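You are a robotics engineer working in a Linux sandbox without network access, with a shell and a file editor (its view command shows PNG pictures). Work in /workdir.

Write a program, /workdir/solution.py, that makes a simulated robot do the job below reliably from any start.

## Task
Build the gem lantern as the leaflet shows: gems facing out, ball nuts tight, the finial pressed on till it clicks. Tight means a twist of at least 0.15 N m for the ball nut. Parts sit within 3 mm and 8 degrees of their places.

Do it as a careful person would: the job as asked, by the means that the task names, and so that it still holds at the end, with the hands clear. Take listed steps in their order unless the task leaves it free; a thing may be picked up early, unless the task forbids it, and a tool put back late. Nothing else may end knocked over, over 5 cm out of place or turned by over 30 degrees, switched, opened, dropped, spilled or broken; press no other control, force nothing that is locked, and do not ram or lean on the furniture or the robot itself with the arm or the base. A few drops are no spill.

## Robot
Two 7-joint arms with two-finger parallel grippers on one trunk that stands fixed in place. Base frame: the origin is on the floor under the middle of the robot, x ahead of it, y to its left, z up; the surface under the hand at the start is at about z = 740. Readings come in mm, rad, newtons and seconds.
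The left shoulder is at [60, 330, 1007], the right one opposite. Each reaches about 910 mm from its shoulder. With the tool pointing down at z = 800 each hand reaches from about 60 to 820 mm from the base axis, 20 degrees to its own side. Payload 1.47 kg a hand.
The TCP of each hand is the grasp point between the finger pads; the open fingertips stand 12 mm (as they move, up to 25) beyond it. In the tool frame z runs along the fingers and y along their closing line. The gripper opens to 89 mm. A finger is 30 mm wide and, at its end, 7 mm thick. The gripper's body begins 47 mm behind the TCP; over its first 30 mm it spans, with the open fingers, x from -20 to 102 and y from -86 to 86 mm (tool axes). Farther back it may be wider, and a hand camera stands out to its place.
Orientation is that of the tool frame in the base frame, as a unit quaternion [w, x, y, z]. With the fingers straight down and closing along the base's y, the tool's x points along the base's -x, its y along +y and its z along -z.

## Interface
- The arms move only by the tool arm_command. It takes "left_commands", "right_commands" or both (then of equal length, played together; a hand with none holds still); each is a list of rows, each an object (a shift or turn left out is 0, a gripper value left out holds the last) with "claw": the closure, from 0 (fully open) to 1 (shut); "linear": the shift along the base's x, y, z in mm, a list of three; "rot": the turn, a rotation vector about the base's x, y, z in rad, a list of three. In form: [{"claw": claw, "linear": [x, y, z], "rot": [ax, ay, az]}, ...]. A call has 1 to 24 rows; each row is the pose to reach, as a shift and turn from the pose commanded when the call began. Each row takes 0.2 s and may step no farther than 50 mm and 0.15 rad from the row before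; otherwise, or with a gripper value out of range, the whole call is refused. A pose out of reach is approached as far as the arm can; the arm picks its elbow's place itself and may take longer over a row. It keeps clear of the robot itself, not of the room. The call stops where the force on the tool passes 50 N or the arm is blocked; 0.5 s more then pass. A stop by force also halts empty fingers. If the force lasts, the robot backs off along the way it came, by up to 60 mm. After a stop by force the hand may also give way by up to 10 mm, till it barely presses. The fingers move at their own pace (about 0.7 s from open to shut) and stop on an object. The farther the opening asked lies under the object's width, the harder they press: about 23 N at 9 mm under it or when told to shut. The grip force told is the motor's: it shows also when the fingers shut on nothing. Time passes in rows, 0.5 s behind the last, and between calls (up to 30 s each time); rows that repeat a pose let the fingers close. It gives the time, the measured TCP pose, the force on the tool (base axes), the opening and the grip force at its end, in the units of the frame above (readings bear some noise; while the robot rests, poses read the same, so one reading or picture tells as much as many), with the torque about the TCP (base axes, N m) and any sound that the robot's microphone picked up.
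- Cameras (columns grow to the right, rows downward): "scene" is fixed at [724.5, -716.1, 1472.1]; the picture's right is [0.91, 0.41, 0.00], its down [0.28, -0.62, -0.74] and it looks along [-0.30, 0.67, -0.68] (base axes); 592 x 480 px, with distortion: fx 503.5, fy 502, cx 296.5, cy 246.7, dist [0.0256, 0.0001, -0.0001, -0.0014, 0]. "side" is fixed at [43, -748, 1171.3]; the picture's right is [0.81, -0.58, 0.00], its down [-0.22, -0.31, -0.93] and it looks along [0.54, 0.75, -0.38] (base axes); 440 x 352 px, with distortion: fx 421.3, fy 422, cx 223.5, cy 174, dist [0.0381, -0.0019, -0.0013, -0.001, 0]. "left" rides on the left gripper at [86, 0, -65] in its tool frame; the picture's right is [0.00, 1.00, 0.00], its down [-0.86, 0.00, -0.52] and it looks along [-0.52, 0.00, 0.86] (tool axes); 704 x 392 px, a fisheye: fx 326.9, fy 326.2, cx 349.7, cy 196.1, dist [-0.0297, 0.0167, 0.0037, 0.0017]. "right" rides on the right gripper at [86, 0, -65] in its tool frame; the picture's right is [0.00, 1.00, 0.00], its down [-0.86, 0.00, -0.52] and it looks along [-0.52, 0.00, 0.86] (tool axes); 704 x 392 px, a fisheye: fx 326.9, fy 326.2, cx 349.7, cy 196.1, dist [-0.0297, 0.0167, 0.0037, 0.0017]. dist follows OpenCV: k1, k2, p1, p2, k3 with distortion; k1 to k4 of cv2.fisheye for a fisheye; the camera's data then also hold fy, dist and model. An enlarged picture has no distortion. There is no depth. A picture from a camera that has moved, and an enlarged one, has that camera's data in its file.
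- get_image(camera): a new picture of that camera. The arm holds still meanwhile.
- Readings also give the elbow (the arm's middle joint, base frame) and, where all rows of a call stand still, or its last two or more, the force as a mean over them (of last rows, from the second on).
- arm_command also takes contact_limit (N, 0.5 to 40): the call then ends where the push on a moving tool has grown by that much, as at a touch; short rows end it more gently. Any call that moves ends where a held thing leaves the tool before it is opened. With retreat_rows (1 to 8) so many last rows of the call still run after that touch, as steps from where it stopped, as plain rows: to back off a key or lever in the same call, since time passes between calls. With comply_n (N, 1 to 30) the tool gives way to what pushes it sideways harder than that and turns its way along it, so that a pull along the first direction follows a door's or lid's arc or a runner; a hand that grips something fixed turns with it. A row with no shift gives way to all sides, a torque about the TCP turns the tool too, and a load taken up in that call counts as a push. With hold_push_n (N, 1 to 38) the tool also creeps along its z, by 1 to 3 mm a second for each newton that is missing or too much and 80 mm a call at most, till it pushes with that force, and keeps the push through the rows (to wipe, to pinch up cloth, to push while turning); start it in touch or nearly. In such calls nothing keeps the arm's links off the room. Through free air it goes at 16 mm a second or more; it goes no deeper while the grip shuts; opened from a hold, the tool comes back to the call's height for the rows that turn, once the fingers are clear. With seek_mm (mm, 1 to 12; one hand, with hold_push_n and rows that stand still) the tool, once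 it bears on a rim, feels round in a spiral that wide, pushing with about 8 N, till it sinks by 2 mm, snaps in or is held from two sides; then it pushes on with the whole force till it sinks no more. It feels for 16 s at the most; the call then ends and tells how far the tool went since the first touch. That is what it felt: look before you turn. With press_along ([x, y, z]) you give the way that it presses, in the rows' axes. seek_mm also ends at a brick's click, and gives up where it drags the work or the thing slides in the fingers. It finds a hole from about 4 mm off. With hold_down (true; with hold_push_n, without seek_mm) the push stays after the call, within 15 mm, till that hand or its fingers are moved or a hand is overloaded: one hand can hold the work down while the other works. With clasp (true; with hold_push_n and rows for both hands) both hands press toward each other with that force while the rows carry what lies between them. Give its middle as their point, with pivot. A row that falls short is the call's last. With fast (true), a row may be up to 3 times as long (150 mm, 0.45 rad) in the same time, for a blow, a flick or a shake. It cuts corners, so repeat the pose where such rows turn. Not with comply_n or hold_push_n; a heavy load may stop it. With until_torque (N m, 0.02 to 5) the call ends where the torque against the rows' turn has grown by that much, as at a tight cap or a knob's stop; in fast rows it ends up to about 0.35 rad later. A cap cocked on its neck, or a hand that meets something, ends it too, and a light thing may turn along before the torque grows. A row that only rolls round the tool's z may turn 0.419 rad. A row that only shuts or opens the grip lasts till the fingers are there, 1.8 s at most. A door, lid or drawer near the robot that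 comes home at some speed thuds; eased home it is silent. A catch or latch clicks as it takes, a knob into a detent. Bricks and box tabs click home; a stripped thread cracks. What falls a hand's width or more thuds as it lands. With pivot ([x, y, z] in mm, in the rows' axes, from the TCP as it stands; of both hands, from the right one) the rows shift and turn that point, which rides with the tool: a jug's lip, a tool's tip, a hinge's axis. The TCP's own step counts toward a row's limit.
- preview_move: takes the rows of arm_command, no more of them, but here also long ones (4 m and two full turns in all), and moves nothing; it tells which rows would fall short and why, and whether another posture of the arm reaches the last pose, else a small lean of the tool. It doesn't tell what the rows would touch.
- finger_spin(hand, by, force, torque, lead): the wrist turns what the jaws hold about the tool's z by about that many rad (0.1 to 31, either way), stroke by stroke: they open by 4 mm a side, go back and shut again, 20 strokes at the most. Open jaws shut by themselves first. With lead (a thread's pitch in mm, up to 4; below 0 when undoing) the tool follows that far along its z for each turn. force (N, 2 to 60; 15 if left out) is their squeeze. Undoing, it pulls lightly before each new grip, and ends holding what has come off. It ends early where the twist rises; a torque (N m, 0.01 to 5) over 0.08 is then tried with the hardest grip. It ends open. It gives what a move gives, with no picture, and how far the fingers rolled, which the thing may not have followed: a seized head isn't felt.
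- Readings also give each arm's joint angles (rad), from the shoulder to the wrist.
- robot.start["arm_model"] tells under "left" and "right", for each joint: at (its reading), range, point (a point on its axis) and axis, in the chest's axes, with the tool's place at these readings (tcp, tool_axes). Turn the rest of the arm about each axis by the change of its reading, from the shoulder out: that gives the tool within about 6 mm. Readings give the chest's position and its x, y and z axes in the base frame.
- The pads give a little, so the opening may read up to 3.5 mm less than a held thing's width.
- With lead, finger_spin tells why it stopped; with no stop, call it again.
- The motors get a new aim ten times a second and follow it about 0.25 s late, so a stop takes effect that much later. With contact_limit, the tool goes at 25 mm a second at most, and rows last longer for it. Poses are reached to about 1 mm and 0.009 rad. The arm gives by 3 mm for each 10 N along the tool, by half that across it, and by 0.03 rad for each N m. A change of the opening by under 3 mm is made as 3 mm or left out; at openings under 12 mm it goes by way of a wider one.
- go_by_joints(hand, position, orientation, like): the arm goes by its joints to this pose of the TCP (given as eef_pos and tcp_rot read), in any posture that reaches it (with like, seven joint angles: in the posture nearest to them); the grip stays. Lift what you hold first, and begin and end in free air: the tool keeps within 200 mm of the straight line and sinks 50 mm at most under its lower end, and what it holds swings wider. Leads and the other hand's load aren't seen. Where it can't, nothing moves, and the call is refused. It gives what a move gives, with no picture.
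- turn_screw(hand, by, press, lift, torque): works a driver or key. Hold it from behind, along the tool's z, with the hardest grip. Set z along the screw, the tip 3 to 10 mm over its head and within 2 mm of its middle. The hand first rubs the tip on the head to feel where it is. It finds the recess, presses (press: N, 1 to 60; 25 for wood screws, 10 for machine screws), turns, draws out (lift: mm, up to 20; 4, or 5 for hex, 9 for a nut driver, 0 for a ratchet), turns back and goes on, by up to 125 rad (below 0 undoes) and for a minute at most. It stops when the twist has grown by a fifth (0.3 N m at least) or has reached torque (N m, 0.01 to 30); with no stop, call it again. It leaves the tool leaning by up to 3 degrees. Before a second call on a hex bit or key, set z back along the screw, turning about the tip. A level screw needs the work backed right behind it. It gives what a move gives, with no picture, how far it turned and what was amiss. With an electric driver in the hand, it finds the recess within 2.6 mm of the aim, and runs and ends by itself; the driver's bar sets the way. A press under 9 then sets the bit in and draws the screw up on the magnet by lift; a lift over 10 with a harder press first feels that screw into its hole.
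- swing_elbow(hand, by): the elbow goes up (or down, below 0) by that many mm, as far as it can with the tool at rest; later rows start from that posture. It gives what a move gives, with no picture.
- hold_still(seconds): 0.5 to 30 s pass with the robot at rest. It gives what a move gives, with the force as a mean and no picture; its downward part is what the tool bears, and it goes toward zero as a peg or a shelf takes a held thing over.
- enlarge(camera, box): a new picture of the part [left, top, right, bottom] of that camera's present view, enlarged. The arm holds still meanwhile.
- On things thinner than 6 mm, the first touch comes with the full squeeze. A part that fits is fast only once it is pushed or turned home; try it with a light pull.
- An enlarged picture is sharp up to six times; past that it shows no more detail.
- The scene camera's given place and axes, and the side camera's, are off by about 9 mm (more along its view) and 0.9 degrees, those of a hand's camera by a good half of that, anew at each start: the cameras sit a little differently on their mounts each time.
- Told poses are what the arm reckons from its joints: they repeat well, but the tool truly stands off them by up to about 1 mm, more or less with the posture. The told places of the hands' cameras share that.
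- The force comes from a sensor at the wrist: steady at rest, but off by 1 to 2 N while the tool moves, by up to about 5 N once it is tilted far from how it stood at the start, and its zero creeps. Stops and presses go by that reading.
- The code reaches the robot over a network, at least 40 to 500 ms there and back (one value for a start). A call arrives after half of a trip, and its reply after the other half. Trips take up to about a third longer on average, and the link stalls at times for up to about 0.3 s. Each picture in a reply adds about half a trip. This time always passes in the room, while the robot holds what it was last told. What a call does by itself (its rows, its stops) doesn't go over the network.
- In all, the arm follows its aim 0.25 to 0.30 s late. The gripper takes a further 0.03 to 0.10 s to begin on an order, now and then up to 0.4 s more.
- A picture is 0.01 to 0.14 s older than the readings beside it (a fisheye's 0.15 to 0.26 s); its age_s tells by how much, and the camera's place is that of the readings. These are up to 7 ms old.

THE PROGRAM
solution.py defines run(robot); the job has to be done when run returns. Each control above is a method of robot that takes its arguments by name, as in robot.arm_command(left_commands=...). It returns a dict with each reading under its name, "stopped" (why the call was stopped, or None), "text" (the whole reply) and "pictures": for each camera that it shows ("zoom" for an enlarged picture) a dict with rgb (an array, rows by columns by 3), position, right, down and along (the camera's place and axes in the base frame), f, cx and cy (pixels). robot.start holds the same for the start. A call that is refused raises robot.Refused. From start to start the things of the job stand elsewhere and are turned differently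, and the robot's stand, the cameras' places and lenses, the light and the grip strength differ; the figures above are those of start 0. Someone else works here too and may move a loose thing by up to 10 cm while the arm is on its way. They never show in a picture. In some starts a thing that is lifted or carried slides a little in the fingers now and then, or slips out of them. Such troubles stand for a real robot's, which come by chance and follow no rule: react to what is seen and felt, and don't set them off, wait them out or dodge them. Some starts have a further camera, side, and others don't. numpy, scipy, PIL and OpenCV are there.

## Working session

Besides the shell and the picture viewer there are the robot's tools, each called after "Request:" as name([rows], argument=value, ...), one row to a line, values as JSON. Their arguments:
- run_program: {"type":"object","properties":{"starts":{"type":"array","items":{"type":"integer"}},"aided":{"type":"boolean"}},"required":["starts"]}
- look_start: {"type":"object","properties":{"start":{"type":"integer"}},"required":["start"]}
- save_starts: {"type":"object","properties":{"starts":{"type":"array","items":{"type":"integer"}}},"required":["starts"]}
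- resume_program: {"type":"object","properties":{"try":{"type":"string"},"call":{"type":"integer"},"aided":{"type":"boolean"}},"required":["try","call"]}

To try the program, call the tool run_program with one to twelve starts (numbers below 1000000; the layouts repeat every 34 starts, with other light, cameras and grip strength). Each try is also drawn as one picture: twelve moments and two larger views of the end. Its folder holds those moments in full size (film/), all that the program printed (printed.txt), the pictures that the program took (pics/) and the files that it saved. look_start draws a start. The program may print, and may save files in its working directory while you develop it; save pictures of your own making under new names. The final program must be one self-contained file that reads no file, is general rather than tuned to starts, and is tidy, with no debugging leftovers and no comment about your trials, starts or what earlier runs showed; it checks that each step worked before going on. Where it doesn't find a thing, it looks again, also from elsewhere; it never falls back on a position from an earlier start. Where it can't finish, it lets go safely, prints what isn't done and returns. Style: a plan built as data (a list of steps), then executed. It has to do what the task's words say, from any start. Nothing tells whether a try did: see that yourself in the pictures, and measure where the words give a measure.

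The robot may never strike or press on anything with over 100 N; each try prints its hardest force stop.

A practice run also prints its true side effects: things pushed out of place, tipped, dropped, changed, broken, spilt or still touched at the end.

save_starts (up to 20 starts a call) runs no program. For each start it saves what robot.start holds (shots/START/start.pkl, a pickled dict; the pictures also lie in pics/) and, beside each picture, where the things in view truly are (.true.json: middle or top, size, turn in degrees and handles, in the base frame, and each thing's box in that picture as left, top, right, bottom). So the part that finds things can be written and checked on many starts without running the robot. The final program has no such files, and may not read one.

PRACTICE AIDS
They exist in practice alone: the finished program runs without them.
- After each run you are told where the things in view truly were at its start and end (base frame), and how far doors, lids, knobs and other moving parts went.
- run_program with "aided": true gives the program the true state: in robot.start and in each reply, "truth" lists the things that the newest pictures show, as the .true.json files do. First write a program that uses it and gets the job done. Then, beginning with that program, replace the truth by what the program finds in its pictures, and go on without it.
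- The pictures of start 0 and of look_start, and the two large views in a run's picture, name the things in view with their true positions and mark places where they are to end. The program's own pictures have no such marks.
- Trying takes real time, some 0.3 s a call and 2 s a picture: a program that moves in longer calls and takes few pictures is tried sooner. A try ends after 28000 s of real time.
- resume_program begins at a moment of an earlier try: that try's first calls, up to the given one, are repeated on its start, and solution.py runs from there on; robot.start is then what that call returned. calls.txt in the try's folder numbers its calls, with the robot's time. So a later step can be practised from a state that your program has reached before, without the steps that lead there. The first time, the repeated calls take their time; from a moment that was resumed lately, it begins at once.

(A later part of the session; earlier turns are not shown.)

```bash
cd /workdir && cat mk.sh && wc -l src/*.py && ls runs | tail -20
```

```text
#!/bin/bash
cd /workdir; cat src/{a_geom,b_parts,c_hand,d_scene,e_grasp,f_build,g_plan,y_note,z_rec}.py > solution.py; python3 -c "compile(open('solution.py').read(),'s','exec')"
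   313 src/a_geom.py
   120 src/b_parts.py
   237 src/c_hand.py
   300 src/d_scene.py
    58 src/devlib.py
    37 src/e1.py
    32 src/e2.py
    24 src/e3.py
    22 src/e4.py
    10 src/e5.py
    14 src/e6.py
    12 src/e7.py
    12 src/e8.py
   181 src/e_grasp.py
   529 src/f_build.py
    48 src/g_plan.py
    28 src/x_drop.py
    14 src/y_note.py
    44 src/z_rec.py
  2035 total
020_start131
021_start131
022_start131
023_start102
024_start120
025_start120
026_start136
026_start137
026_start138
026_start139
026_start140
026_start142
026_start144
026_start145
026_start146
026_start147
026_start149
026_start154
027_start136
028_start144
```

```bash
cd /workdir && cat src/a_geom.py src/b_parts.py
```

```text
"""Builds the gem lantern with two arms, by fitting models of its parts to pictures."""
import contextlib
import functools
import itertools
from dataclasses import dataclass, field

import cv2
import numpy as np
from scipy import ndimage
from scipy.spatial import ConvexHull, cKDTree
from scipy.spatial.transform import Rotation


# ---------------------------------------------------------------- frames (mm, degrees)

def shift(x=0.0, y=0.0, z=0.0):
    frame = np.eye(4)
    frame[:3, 3] = x, y, z
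    return frame


def turn(x=0.0, y=0.0, z=0.0):
    frame = np.eye(4)
    frame[:3, :3] = cv2.Rodrigues(np.radians([float(x), float(y), float(z)]))[0]
    return frame


def nudge(v):
    return shift(*v[:3]) @ turn(*v[3:6])


def inverse(frame):
    return np.linalg.inv(frame)


def apply(frame, points):
    return np.asarray(points, float) @ frame[:3, :3].T + frame[:3, 3]


def wrap(angle, period=360.0):
    return (angle + period / 2) % period - period / 2


def heading(v):
    return float(np.degrees(np.arctan2(v[1], v[0])))


def unit(degrees):
    return np.array([np.cos(np.radians(degrees)), np.sin(np.radians(degrees)), 0.0])


def norm(v):
    return np.linalg.norm(v, axis=-1)


def lean(frame):
    """The angle between a frame's z and the vertical."""
    return float(np.degrees(np.arccos(np.clip(frame[2, 2], -1, 1))))


# ---------------------------------------------------------------- shapes

class Convex:
    """A convex solid: its planes, and its edges with the two faces that meet at each."""

    def __init__(self, points, creases=True):
        points = np.asarray(points, float)
        hull = ConvexHull(points)
        self.corners = points[hull.vertices]
        self.planes = np.unique(np.round(hull.equations, 5), axis=0)
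        ends, faces = [], []
        for i, neighbours in enumerate(hull.neighbors):
            for k, j in enumerate(neighbours):
                if j > i and hull.equations[i, :3] @ hull.equations[j, :3] < 0.99999:
                    ends.append(points[np.delete(hull.simplices[i], k)])
                    faces.append(hull.equations[[i, j]])
        self.ends, self.faces = np.array(ends), np.array(faces)
        self.sharp = creases & (np.sum(self.faces[:, 0, :3] * self.faces[:, 1, :3], 1) < 0.5)

    def edges(self, eye):
        front = self.faces[..., :3] @ eye + self.faces[..., 3] > 0
        return self.ends[(front[:, 0] != front[:, 1]) | (front[:, 0] & self.sharp)]

    def hides(self, points, eye, grow):
        height = points @ self.planes[:, :3].T + self.planes[:, 3] - grow
        slope = (eye - points) @ self.planes[:, :3].T
        at = -height / np.where(np.abs(slope) < 1e-9, 1e-9, slope)
        enter = np.where(slope < 0, at, 0).max(1)
        return np.maximum(enter, 0) < np.where(slope >= 0, at, 1).min(1)


class Shape:
    """Convex solids, with wires for further lines on them such as the rims of holes."""

    def __init__(self, solids, wires=()):
        self.solids = list(solids)
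        self.wires = [np.stack([w, np.roll(w, 1, 0)], 1) for w in wires]
        self.corners = np.vstack([s.corners for s in self.solids])
        self.middle = (self.corners.min(0) + self.corners.max(0)) / 2
        self.radius = norm(self.corners - self.middle).max()

    def hides(self, points, eye, grow=-0.05):
        hidden = np.zeros(len(points), bool)
        rays = points - eye
        near = norm(np.cross(rays, self.middle - eye)) < (self.radius + 1) * norm(rays)
        if near.any():
            hidden[near] = np.any([solid.hides(points[near], eye, grow) for solid in self.solids], 0)
        return hidden

    def outline(self, eye, count=400):
        """Evenly spread points on the lines that show from the eye, and the lines' directions."""
        ends = np.vstack([s.edges(eye) for s in self.solids] + self.wires)
        length = norm(ends[:, 1] - ends[:, 0])
        total = np.cumsum(length)
        at = (np.arange(count) + 0.5) * total[-1] / count
        k = np.searchsorted(total, at)
        along = (ends[k, 1] - ends[k, 0]) / length[k, None]
        points = ends[k, 1] - along * (total[k] - at)[:, None]
        shown = ~self.hides(points, eye)
        return points[shown], along[shown]

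    def skin(self):
        """Points all over the solids' surfaces."""
        points = []
        for solid in self.solids:
            axes = [np.linspace(a, b, int((b - a) / 6) + 2) for a, b in zip(solid.corners.min(0), solid.corners.max(0))]
            grid = np.stack(np.meshgrid(*axes), -1).reshape(-1, 3)
            depth = (grid @ solid.planes[:, :3].T + solid.planes[:, 3]).max(1)
            points += [grid[(depth > -5) & (depth < 0.01)], solid.corners]
            points += [np.linspace(a, b, int(norm(b - a) / 5) + 2) for a, b in solid.ends if norm(b - a) > 8]
        return np.vstack(points)


def circle(radius, z, x=0.0, y=0.0, sides=24, phase=0.0):
    a = np.radians(phase + np.arange(sides) * 360 / sides)
    return np.column_stack([x + radius * np.cos(a), y + radius * np.sin(a), np.full(sides, z, float)])


def square(half, z, x=0.0, y=0.0):
    return circle(half * 2 ** 0.5, z, x, y, 4, 45)


def block(xs, ys, zs, creases=True):
    return Convex(list(itertools.product(xs, ys, zs)), creases)


def lathe(profile, x=0.0, y=0.0, sides=24, phase=0.0, creases=True):
    return Convex(np.vstack([circle(r, z, x, y, sides, phase) for r, z in profile]), creases)


# ---------------------------------------------------------------- pictures

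class View:
    """A picture without distortion, and the frame of its camera."""

    def __init__(self, picture, frame, table):
        self.rgb = np.ascontiguousarray(picture["rgb"])
        self.f, self.centre = picture["f"], np.array([picture["cx"], picture["cy"]]) - 0.5
        self.frame = frame
        self.size = np.array(self.rgb.shape[1::-1])
        logs = np.log(cv2.GaussianBlur(self.rgb.astype(np.float32), (0, 0), 1) + 6)
        self.chroma = logs[..., [0, 2]] - logs[..., [1]]
        self.table = table
        self.cover = []
        self.tensors = {}

    def pixels(self, points):
        """Where points, given in the camera's frame, lie in the picture."""
        return self.centre + self.f * points[..., :2] / np.maximum(points[..., 2:], 1e-3)

    def project(self, points):
        return self.pixels(apply(inverse(self.frame), points))

    def inside(self, pixels, margin=0.0):
        return np.all((pixels >= margin) & (pixels <= self.size - 1 - margin), -1)

    def hues(self, points):
        """The colours at a grid of points, against the table's; not a number outside the picture."""
        at = self.project(points).astype(np.float32)
        return cv2.remap(self.chroma, at[..., 0], at[..., 1], cv2.INTER_LINEAR, borderValue=[np.nan] * 2) - self.table

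    def shows(self, points, cover=()):
        shown = self.inside(self.project(points), 5)
        for shape, frame in [*self.cover, *cover]:
            shown &= ~shape.hides(apply(inverse(frame), points), apply(inverse(frame), self.frame[:3, 3]))
        return shown

    def contrast(self, pixels, normals, blur, shade):
        """The step of colour across the normals; shade weighs the step of brightness."""
        if (blur, shade) not in self.tensors:
            smooth = cv2.GaussianBlur(self.rgb.astype(np.float32), (0, 0), blur) + 6
            level = cv2.GaussianBlur(smooth, (0, 0), 2 * blur + 2)
            slopes = []
            for dx, dy in ((1, 0), (0, 1)):
                slope = cv2.Sobel(smooth, cv2.CV_32F, dx, dy, scale=(blur + 1) * 2.5 / 8) / level
                slopes.append(slope - (1 - shade) * slope.mean(2, keepdims=True))
            gx, gy = slopes
            self.tensors[blur, shade] = np.dstack([(gx * gx).sum(2), (gx * gy).sum(2), (gy * gy).sum(2)])
        at = pixels.astype(np.float32)
        t = cv2.remap(self.tensors[blur, shade], at[..., 0], at[..., 1], cv2.INTER_LINEAR)
        nx, ny = normals[..., 0], normals[..., 1]
        across = t[..., 0] * nx * nx + 2 * t[..., 1] * nx * ny + t[..., 2] * ny * ny
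        along = t[..., 0] + t[..., 2] - across
        return np.sqrt(np.maximum(across - 2 * along, 0))


@dataclass
class Sighting:
    """A shape in a view. Parameters give its frame (place) and, if it is fitted too, the camera's."""
    view: View
    shape: Shape
    place: callable
    cover: list = field(default_factory=list)
    camera: callable = None
    shade: float = 0.25
    count: int = 400

    def to_camera(self, x):
        return inverse(self.camera(x) if self.camera else self.view.frame) @ self.place(x)

    def sample(self, x):
        """The outline's points that nothing covers, their pixels, normals and pixels per mm."""
        frame = self.to_camera(x)
        eye = inverse(frame)[:3, 3]
        points, along = self.shape.outline(eye, self.count)
        for shape, where in self.view.cover + self.cover:
            into = inverse(where) @ self.place(x)
            shown = ~shape.hides(apply(into, points), apply(into, eye), 0.8)
            points, along = points[shown], along[shown]
        seen = apply(frame, points)
        pixels = self.view.pixels(seen)
        tangent = self.view.pixels(apply(frame, points + 0.1 * along)) - pixels
        scale = self.view.f / np.maximum(seen[:, 2], 1)
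        keep = self.view.inside(pixels, 5) & (norm(tangent) > 0.015 * scale)
        normals = np.column_stack([tangent[:, 1], -tangent[:, 0]])[keep] / norm(tangent[keep])[:, None]
        return points[keep], pixels[keep], normals, scale[keep]

    def strength(self, x):
        """The typical step of colour along the outline."""
        _, pixels, normals, _ = self.sample(x)
        line = pixels[:, None] + np.arange(-2, 3)[:, None] * normals[:, None]
        return np.median(self.view.contrast(line, normals[:, None], 1.2, self.shade).max(1)) if len(line) else 0.0

    def slopes(self, x, points, which):
        """How the points' pixels move with some of the parameters."""
        here = self.view.pixels(apply(self.to_camera(x), points))
        return np.stack([(self.view.pixels(apply(self.to_camera(x + step), points)) - here) / 0.01
                         for step in 0.01 * np.eye(len(x))[which]], -1)


def search(sightings, x, *ranges):
    """The parameters that put most of the outlines on steps of colour, on a grid around x.

    Each range is (parameter, span, step); the first two have to be shifts.
    """
    which = [k for k, _, _ in ranges]
    axes = [np.arange(-round(span / step), round(span / step) + 1) * step for _, span, step in ranges]
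    near, units = np.array(list(itertools.product(*axes[:2]))), np.eye(len(x))[which]
    best = (-1.0, x)
    for rest in itertools.product(*axes[2:]):
        centre = x + np.array(rest) @ units[2:]
        score, count = np.zeros(len(near)), 1
        for sighting in sightings:
            points, pixels, normals, scale = (a[::2] for a in sighting.sample(centre))
            if len(points):
                shifted = pixels + np.einsum("pij,hj->hpi", sighting.slopes(centre, points, which[:2]), near)
                blur = float(np.clip(round(0.5 * ranges[0][2] * scale.mean()), 1, 6))
                step = sighting.view.contrast(shifted, normals, blur, sighting.shade)
                score += (step / (step + 0.12)).sum(1)
                count += len(points)
        score *= (1 - 0.02 * (norm(near) / ranges[0][1]) ** 2) / count
        if score.max() > best[0]:
            best = (score.max(), centre + near[score.argmax()] @ units[:2])
    return best[1]


def fit(sightings, x, spread, reaches=(1.6, 1.0, 0.6, 0.4, 0.4)):
    """Draws the outlines onto the nearest steps of colour; also tells the share that found one.

    spread tells how far each parameter may be off; 0 holds it fixed.
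    """
    x, spread = np.array(x, float), np.array(spread, float)
    prior, share, free = x.copy(), 0.0, np.nonzero(spread)[0]
    for reach in reaches:
        normal = np.diag(spread[free] ** -2)
        pull = normal @ (prior - x)[free]
        met, count = 0, 0
        for sighting in sightings:
            points, pixels, normals, scale = sighting.sample(x)
            if not len(points):
                continue
            width = max(reach * scale.mean(), 2.0)
            offsets = np.linspace(-1.5, 1.5, 2 * int(2 * width) + 3) * width
            line = pixels[:, None] + offsets[:, None] * normals[:, None]
            step = sighting.view.contrast(line, normals[:, None], 1.2, sighting.shade)
            left, mid, right = step[:, :-2], step[:, 1:-1], step[:, 2:]
            worth = (mid > left) * (mid >= right) * mid / (mid + 0.15) * np.exp(-0.5 * (offsets[1:-1] / width) ** 2)
            k = worth.argmax(1)
            a, b, c = (m[np.arange(len(k)), k] for m in (left, mid, right))
            miss = offsets[k + 1] + (offsets[1] - offsets[0]) * 0.5 * (c - a) / np.maximum(2 * b - a - c, 1e-6)
            found = (worth.max(1) > 0) & (b > 0.035)
            miss = np.where(found, miss, 0)
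            weight = found * b / (b + 0.1) / (1 + (2 * miss / width) ** 2) / (0.5 * scale) ** 2
            rows = np.einsum("pi,pij->pj", normals, sighting.slopes(x, points, free))
            normal += rows.T @ (rows * weight[:, None])
            pull += rows.T @ (weight * miss)
            met += np.sum(found & (np.abs(miss) < np.maximum(0.45 * scale, 1.2)))
            count += len(points)
        x[free] += np.linalg.solve(normal, pull)
        share = met / max(count, 30)
    return x, share



# ---------------------------------------------------------------- parts

TABLE = 740.0
RODS = [(44, 44), (-44, 44), (-44, -44), (44, -44)]
SLOTS = (-72, -24, 24, 72)
HUES = {"table": (0, 0), "white": (0.2, 0.07), "gold": (0.35, -0.58), "wood": (0.34, -0.17),
        "pink": (0.8, 0.48), "teal": (-0.35, 0.12)}


@dataclass(eq=False)
class Kind:
    """A sort of part. Its frame stands at the middle of its foot."""
    name: str
    shape: Shape
    hues: tuple
    period: float = 0.0             # the turn about its z that makes it look the same; 0 if round
    tilts: tuple = ((0, 0),)        # tilt and roll of each way it may rest on the table, the usual first
    shade: float = 0.25

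    def rests(self):
        frames = [turn(y=tilt) @ turn(z=roll) @ shift(*-self.shape.middle) for tilt, roll in self.tilts]
        return [shift(z=-apply(f, self.shape.corners)[:, 2].min()) @ f if lean(f) else np.eye(4) for f in frames]


@dataclass(eq=False)
class Thing:
    kind: Kind
    frame: np.ndarray
    on: "Thing" = None              # the rack or the base that carries it
    lost: bool = False              # then the frame is only where it was last
    vague: bool = False             # it may have fallen over, and has not been seen from close by since
    hue: str = None

    @property
    def known(self):
        return not self.lost and (self.on is None or self.on.known)

    @property
    def upright(self):
        return lean(self.frame) < 10

    @property
    def middle(self):
        return apply(self.frame, self.kind.shape.middle)

    @property
    def corners(self):
        return apply(self.frame, self.kind.shape.corners)


def post_shape():
    levels = ((0, 2, 9), (98.1, 2, 9), (100, 3.2, 8.2))
    bars = [Convex([(a * u, b * v, z) for z, *sides in levels for u in sides for v in sides])
            for a in (-1, 1) for b in (-1, 1)]
    return Shape([*bars, lathe([(5, 0), (5, 100)], sides=12)], [circle(3.2, 100, sides=12)])


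def pane_shape():
    """The gems stand on the pane's +y face."""
    gem = apply(turn(x=-90), np.vstack([circle(5.1, 1.5, sides=8), circle(3, 4.5, sides=8)]))
    gems = [Convex(gem + [11.3 * i, 0, 47.5 + 12.3 * k], creases=False)
            for i in range(-2, 3) for k in range(-2, 3) if abs(i) + abs(k) <= 2]
    return Shape([block([-38.3, 38.3], [-1.5, 1.5], [0, 95]), *gems])


BASE = Kind("base", Shape(
    [block([-61, 61], [-61, 61], [2.5, 18])]
    + [lathe([(2.3, 18), (2.3, 127.4), (1.5, 128.3)], x, y, 12, creases=False) for x, y in RODS],
    [square(9.5, 18, x, y) for x, y in RODS] + [circle(23.4, 23), circle(25.7, 23)]), ("white",), 90, shade=0.5)
TOP = Kind("top", Shape(
    [block([-57, 57], [-57, 57], [0, 5]), lathe([(28.1, 5), (28.1, 19)])],
    [circle(3.3, 5, x, y, 12) for x, y in RODS] + [circle(23.9, 19)]), ("white",), 90, shade=0.5)
HOLDER = Kind("holder", Shape([lathe([(22, 0), (22, 32)])], [circle(19.3, 32)]), ("gold",), 0, ((0, 0), (90, 0), (180, 0)))
CANDLE = Kind("candle", Shape(
    [lathe([(18, 0), (18, 56), (16, 58)]), lathe([(2, 58), (4.5, 65), (0.7, 77)], sides=12)]),
    ("white",), 0, ((0, 0), (90, 0)), 0.5)
POST = Kind("post", post_shape(), ("white",), 90, ((0, 0), (90, 0)), 0.8)
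PANE = Kind("pane", pane_shape(), ("pink", "teal"), 360, ((90, 90), (90, 270)))
GEMS = Shape(PANE.shape.solids[1:])
NUT = Kind("nut", Shape(
    [lathe([(7.3, 0), (7.3, 4)], sides=12), lathe([(7.3, 4), (11.5, 7.5), (11.5, 18), (8.3, 22.5), (3, 25)], sides=12)],
    [circle(2.2, 0, sides=12)]), ("gold",), 30, ((0, 0), (90, 15), (180, 0)))
DOME = Kind("dome", Shape(
    [lathe([(23.3, 0), (23.3, 6)]), lathe([(27, 6), (28, 14.5), (26, 22.5), (20, 29), (11, 33.5), (3, 35)]),
     lathe([(2.5, 35), (2.5, 42), (1.8, 43)], sides=12)]), ("gold",), 0, ((0, 0), (90, 0), (142, 0)))
FINIAL = Kind("finial", Shape(
    [lathe([(7.3, 0), (7.3, 9)], sides=8, phase=22.5),
     lathe([(7.3, 9), (10.3, 13), (10.3, 22), (0.7, 37)], sides=8, phase=22.5)]), ("pink",), 45, ((90, 22.5), (90, 0)))
POST_RACK = Kind("post rack", Shape([block([-30, 30], [-100, 100], [0, 12])]), ("wood",), 180)
PANE_RACK = Kind("pane rack", Shape(
    [block([-45.5, 45.5], [-91.2, 91.2], [0, 18])],
    [np.array([(-45.5, y + side, 18), (45.5, y + side, 18)]) for y in SLOTS for side in (-2, 2)]),
    ("wood", "pink", "teal"), 180)
LEAFLET = Kind("leaflet", Shape([Convex([(x + 0.577 * z, y, z + 5.6) for x in (0, 2) for y in (-210, 210)
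                                         for z in (0, 264)])]), ("white",), 360, shade=0.5)
RACKED = {POST_RACK: (POST, [shift(0, y, 12) for y in (-78, -26, 26, 78)]),
          PANE_RACK: (PANE, [shift(0, y, 6) for y in SLOTS])}
OTHER_END = {POST: shift(z=100) @ turn(y=180), PANE: shift(z=95) @ turn(y=180)}
STOCK = [LEAFLET, POST_RACK, PANE_RACK, TOP, BASE, DOME, HOLDER, CANDLE, FINIAL, NUT, NUT, NUT, NUT]


@dataclass
class Grip:
    """Where the pads take a part, how far down the fingers may reach, and the way they close."""
    height: float
    floor: float
    width: float
    ways: tuple = tuple(range(0, 360, 15))
    off_middle: float = 0.0


SQUARELY = (0, 90, 180, 270)
GRIPS = {BASE: [Grip(21.5, 19.5, 51.4, SQUARELY)], TOP: [Grip(13, 6.5, 56.2)], HOLDER: [Grip(19, 8, 44)],
         CANDLE: [Grip(43, 31.5, 36)], POST: [Grip(74, 62, 18, SQUARELY)],
         PANE: [Grip(66, 54, 6, (90, 270), 1.5), Grip(58, 46, 76.6, (0, 180))],
         NUT: [Grip(13, 3, 22.4)], DOME: [Grip(15, 8, 56)],
         FINIAL: [Grip(17.5, 9, 20, tuple(np.arange(0, 360, 22.5)))]}
```

```bash
cd /workdir && cat src/c_hand.py
```

```text
# ---------------------------------------------------------------- hands

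DOWN = turn(y=180)
CAMERA = shift(86.27, 0, -64.38) @ turn(y=-31.14) @ turn(z=90)
FULL_OPENING = 88.8


class Trouble(Exception):
    """A step did not go as it should."""


def tool_frame(position, yaw, pitch=0.0):
    """At yaw 0 the camera is on the robot's side; pitch raises the camera."""
    return shift(*position) @ turn(z=yaw) @ turn(y=pitch) @ DOWN


def fingertip(opening):
    """How far the fingertips stand beyond the TCP."""
    return float(np.sqrt(55 ** 2 - (opening / 2 - 9.035) ** 2) - 30.04)


def fingers(opening):
    tip, solids = fingertip(opening), []
    for side in (-1, 1):
        for half, inner, outer, end in ((14.5, 0.1, 2.5, tip - 1.15), (15.25, 1.9, 7.5, tip), (8.4, 5, 13.9, tip - 12)):
            rim = ((half, tip - 36), (half, end - 1), (half - 1, end))
            solids.append(Convex([(way * x, side * (opening / 2 + y), z)
                                  for way in (-1, 1) for x, z in rim for y in (inner, outer)], creases=False))
    return Shape(solids)


@functools.cache
def jaws(opening):
    """The fingers with their knuckles and the housing: what the hand's own camera sees of it."""
    tip, half = fingertip(opening), opening / 2
    knuckle = ((half + 2, -36), (half + 16, -40), (half + 53, -64), (half + 50, -85), (half / 2, -75))
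    return Shape([
        *fingers(opening).solids,
        *(Convex([(x, side * y, tip + z) for x in (-14, 14) for y, z in knuckle]) for side in (-1, 1)),
        Convex([(way * x, y, z) for way in (-1, 1) for y in (-52, 52) for x, z in ((26, -46), (38, -150))])])


@functools.cache
def gripper(opening):
    """The whole hand, with its wrist and camera."""
    return Shape([
        *jaws(opening).solids, lathe([(42, -150), (50, -280)], sides=12), block([-57, -33], [-16, 16], [-118, -80]),
        Convex([(x, y, z) for y in (-13, 13) for x, z in ((35, -126), (35, -112), (75, -77), (97, -64), (110, -84))])])


class Hand:
    """One arm, with its gripper and camera."""

    def __init__(self, robot, name, readings):
        self.robot, self.name, self.readings = robot, name, readings
        model = readings["arm_model"][name]
        self.shoulder = np.add(readings["chest position"], model["point"][1])
        self.side = np.sign(self.shoulder[1])
        self.roll_sense = -np.sign(np.dot(model["axis"][6], model["tool_axes"][2]))
        self.lens = readings["pictures"][name]
        self.mount = np.eye(4)
        self.calibrated, self.grasp, self.heard = False, None, ""
        self.table = np.zeros(2, np.float32)

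    def call(self, control, **arguments):
        try:
            reply = getattr(self.robot, control)(**arguments)
        except self.robot.Refused as refusal:
            raise Trouble(f"{control} was refused: {refusal}") from refusal
        self.readings.update(reply)
        self.heard += reply["text"].partition("heard:")[2]
        if self.slipped:
            raise Trouble(f"the {self.grasp.thing.kind.name} slipped out of the fingers")
        return reply

    def command(self, rows, **options):
        return self.call("arm_command", **{self.name + "_commands": rows}, **options)

    @property
    def pose(self):
        frame = shift(*self.readings[self.name + "_eef_pos"])
        frame[:3, :3] = Rotation.from_quat(np.roll(self.readings[self.name + "_tcp_rot"], -1)).as_matrix()
        return frame

    @property
    def opening(self):
        return self.readings[self.name + "_gripper_width"]

    @property
    def force(self):
        return np.array(self.readings[self.name + "_ft_force"])

    @property
    def joints(self):
        return self.readings[self.name + "_joint angles"]

    @property
    def slipped(self):
        return bool(self.grasp) and self.opening < self.grasp.width - 5

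    @property
    def wound(self):
        return abs(self.joints[2]) > 1.7

    def winding(self, frame, near=180.0):
        """The tool's yaw from the arm's heading. The wrist cannot turn through 0 or 360."""
        swing = self.swing(frame)
        yaw = heading(-(turn(*-swing) @ frame)[:3, 0])
        return near + wrap(yaw - heading(frame[:3, 3] - self.shoulder) - near)

    @staticmethod
    def swing(frame):
        axis = np.cross([0, 0, -1], frame[:3, 2])[:2]
        return axis / max(norm(axis), 1e-9) * (180 - lean(frame))

    def reach_left(self, frame):
        """How far the arm is from being stretched or folded up with the tool at this frame."""
        arm = apply(inverse(frame), self.shoulder) + [0, 0, 247]
        span = np.hypot(norm(arm[:2]) - 76, arm[2])
        return min(648 - span, span - 150)

    def raised(self, frame, by):
        """The frame raised by that much, or as far as the arm reaches."""
        rises = [rise for rise in np.arange(by, 0, -4) if self.reach_left(shift(z=rise) @ frame) > 6]
        return shift(z=max(rises, default=0)) @ frame

    def stations(self, goals):
        """The present pose and the goals as rows of position, swing and unwound yaw."""
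        roll = 180 + self.roll_sense * np.degrees(self.joints[6])
        rows, near = [], roll
        for frame in [self.pose, *goals]:
            if not rows or norm(frame[:3, 0] - last[:3, 0]) > 0.3:
                winding = self.winding(frame, 180 if rows else roll)
            else:
                winding = self.winding(frame, near)
            rows.append([*frame[:3, 3], *self.swing(frame), winding + heading(frame[:3, 3] - self.shoulder)])
            last, near = frame, winding
        return np.array(rows)

    def path(self, goals, step=46.0, since=0):
        """Frames 0.2 s apart that lead through the goals, easing in and out of each."""
        frames, stations = [], self.stations(goals)[since:]
        for a, b in zip(stations, stations[1:]):
            count = int(1.5 * max(norm(b[:3] - a[:3]) / step, norm(b[3:] - a[3:]) / 7.5)) + 1
            for t in np.arange(1, count + 1) / count:
                s = a + (b - a) * t * t * (3 - 2 * t)
                frames.append(shift(*s[:3]) @ turn(*s[3:5]) @ turn(z=s[5]) @ DOWN)
        return frames

    def rows(self, frames, origin):
        return [{"linear": (f[:3, 3] - origin[:3, 3]).tolist(),
                 "rot": Rotation.from_matrix(f[:3, :3] @ origin[:3, :3].T).as_rotvec().tolist()} for f in frames]

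    def move(self, *goals, step=46.0):
        # An elbow that has sunk behind the shoulder would go round it, till the first joint is at its stop.
        if self.joints[1] < -0.4 and abs(self.joints[2]) > 0.4 and self.miss(goals[-1]) > 100:
            self.call("swing_elbow", hand=self.name, by=200)
        frames, origin = self.path(goals, step), self.pose
        for k in range(0, len(frames), 22):
            reply = self.command(self.rows(frames[k:k + 22], origin))
            origin = frames[k:k + 22][-1]
            if not reply["stopped"] and 5 < self.miss(origin) < 45:
                note(" again", (origin - self.pose)[:3, 3], self.miss(origin))
                reply = self.command(self.rows(self.path([origin], step), self.pose))
            if reply["stopped"] or self.miss(origin) > 15:
                raise Trouble(f"the {self.name} arm stopped short: {reply['stopped'] or 'out of reach'}")

    def miss(self, frame):
        return norm(self.pose[:3, 3] - frame[:3, 3]) + 200 * norm(self.pose[:3, 0] - frame[:3, 0])

    def feel(self, goal, limit, step):
        """Goes straight to a goal until the push has grown by limit; tells whether it did."""
        origin = self.pose
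        way, swing = goal[:3, 3] - origin[:3, 3], Rotation.from_matrix(goal[:3, :3] @ origin[:3, :3].T).as_rotvec()
        count = int(max(norm(way), 100 * norm(swing)) / step) + 1
        for k in range(0, count, 24):
            rows = [{"linear": (way * i / count).tolist(), "rot": (swing * i / count).tolist()}
                    for i in range(1, min(24, count - k) + 1)]
            if self.command(rows, contact_limit=limit)["stopped"]:
                return True
        return False

    def unwind(self):
        """Takes the usual posture for a tool that points down near the shoulder, if there is a way to it."""
        self.call("swing_elbow", hand=self.name, by=400)
        with contextlib.suppress(Trouble):
            self.call("go_by_joints", hand=self.name, position=self.readings[self.name + "_eef_pos"],
                      orientation=self.readings[self.name + "_tcp_rot"], like=[-0.6, -0.5, 0, 2.3, 0, 1.35, -0.6])

    def open_to(self, opening):
        self.command([{"claw": float(np.clip(1 - opening / FULL_OPENING, 0, 1))}])

    def settle(self):
        self.call("hold_still", seconds=0.5)

    def look(self, points):
        """An enlarged picture that takes in the points, as far as the camera sees them."""
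        seen = apply(inverse(self.pose @ CAMERA @ self.mount), points)
        angle = np.arctan2(norm(seen[:, :2]), seen[:, 2])
        angle *= 1 + sum(k * angle ** (2 * i + 2) for i, k in enumerate(self.lens["dist"]))
        pixels = [self.lens["cx"], self.lens["cy"]] + seen[:, :2] * (self.lens["f"] * angle / norm(seen[:, :2]))[:, None]
        size = np.array(self.lens["rgb"].shape[1::-1])
        margin = np.maximum(6, (100 - np.ptp(pixels, axis=0)) / 2)
        low = np.clip(pixels.min(0) - margin, [100, 0], size - [160, 60])
        high = np.clip(pixels.max(0) + margin, low + 60, size - [100, 0])
        picture = self.call("enlarge", camera=self.name, box=[*low.tolist(), *high.tolist()])["pictures"]["zoom"]
        told = shift(*picture["position"])
        told[:3, :3] = Rotation.from_matrix(np.column_stack([picture[k] for k in ("right", "down", "along")])).as_matrix()
        view = View(picture, told @ self.mount, self.table)
        view.tool = told @ inverse(CAMERA)
        view.cover = [(jaws(round(self.opening)), view.tool)]
        return view

    def calibrate(self):
        """Finds how the camera sits on its mount, from pictures of the fingers; tells whether it did."""
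        sightings = []
        for opening in (18, FULL_OPENING):
            self.open_to(opening)
            shape = fingers(self.opening)
            view = self.look(apply(self.pose, np.vstack([1.25 * shape.corners, [0, 0, 45]])))
            view.cover = []
            sightings.append(Sighting(view, shape, lambda x: np.eye(4), camera=lambda x: CAMERA @ nudge(x), shade=1))
        x = search(sightings, np.zeros(6), (0, 15, 1), (1, 15, 1), (2, 24, 2))
        x, share = fit(sightings, x, [4, 4, 4, 0.5, 0.5, 0.5], (2, 1.6, 1, 0.6, 0.4, 0.4, 0.3))
        if share > 0.62:
            self.mount, self.calibrated = nudge(x), True
        return self.calibrated

    def learn_table(self, views):
        """Takes the commonest green in these pictures as the table's colour in this camera."""
        green = np.vstack([view.chroma[::6, ::6].reshape(-1, 2) for view in views])
        green = green[(green[:, 0] < -0.07) & (green.sum(1) < -0.18)]
        for _ in range(3):
            green = green[norm(green - np.median(green, 0)) < 0.1]
        self.table[:] = np.median(green, 0)
```

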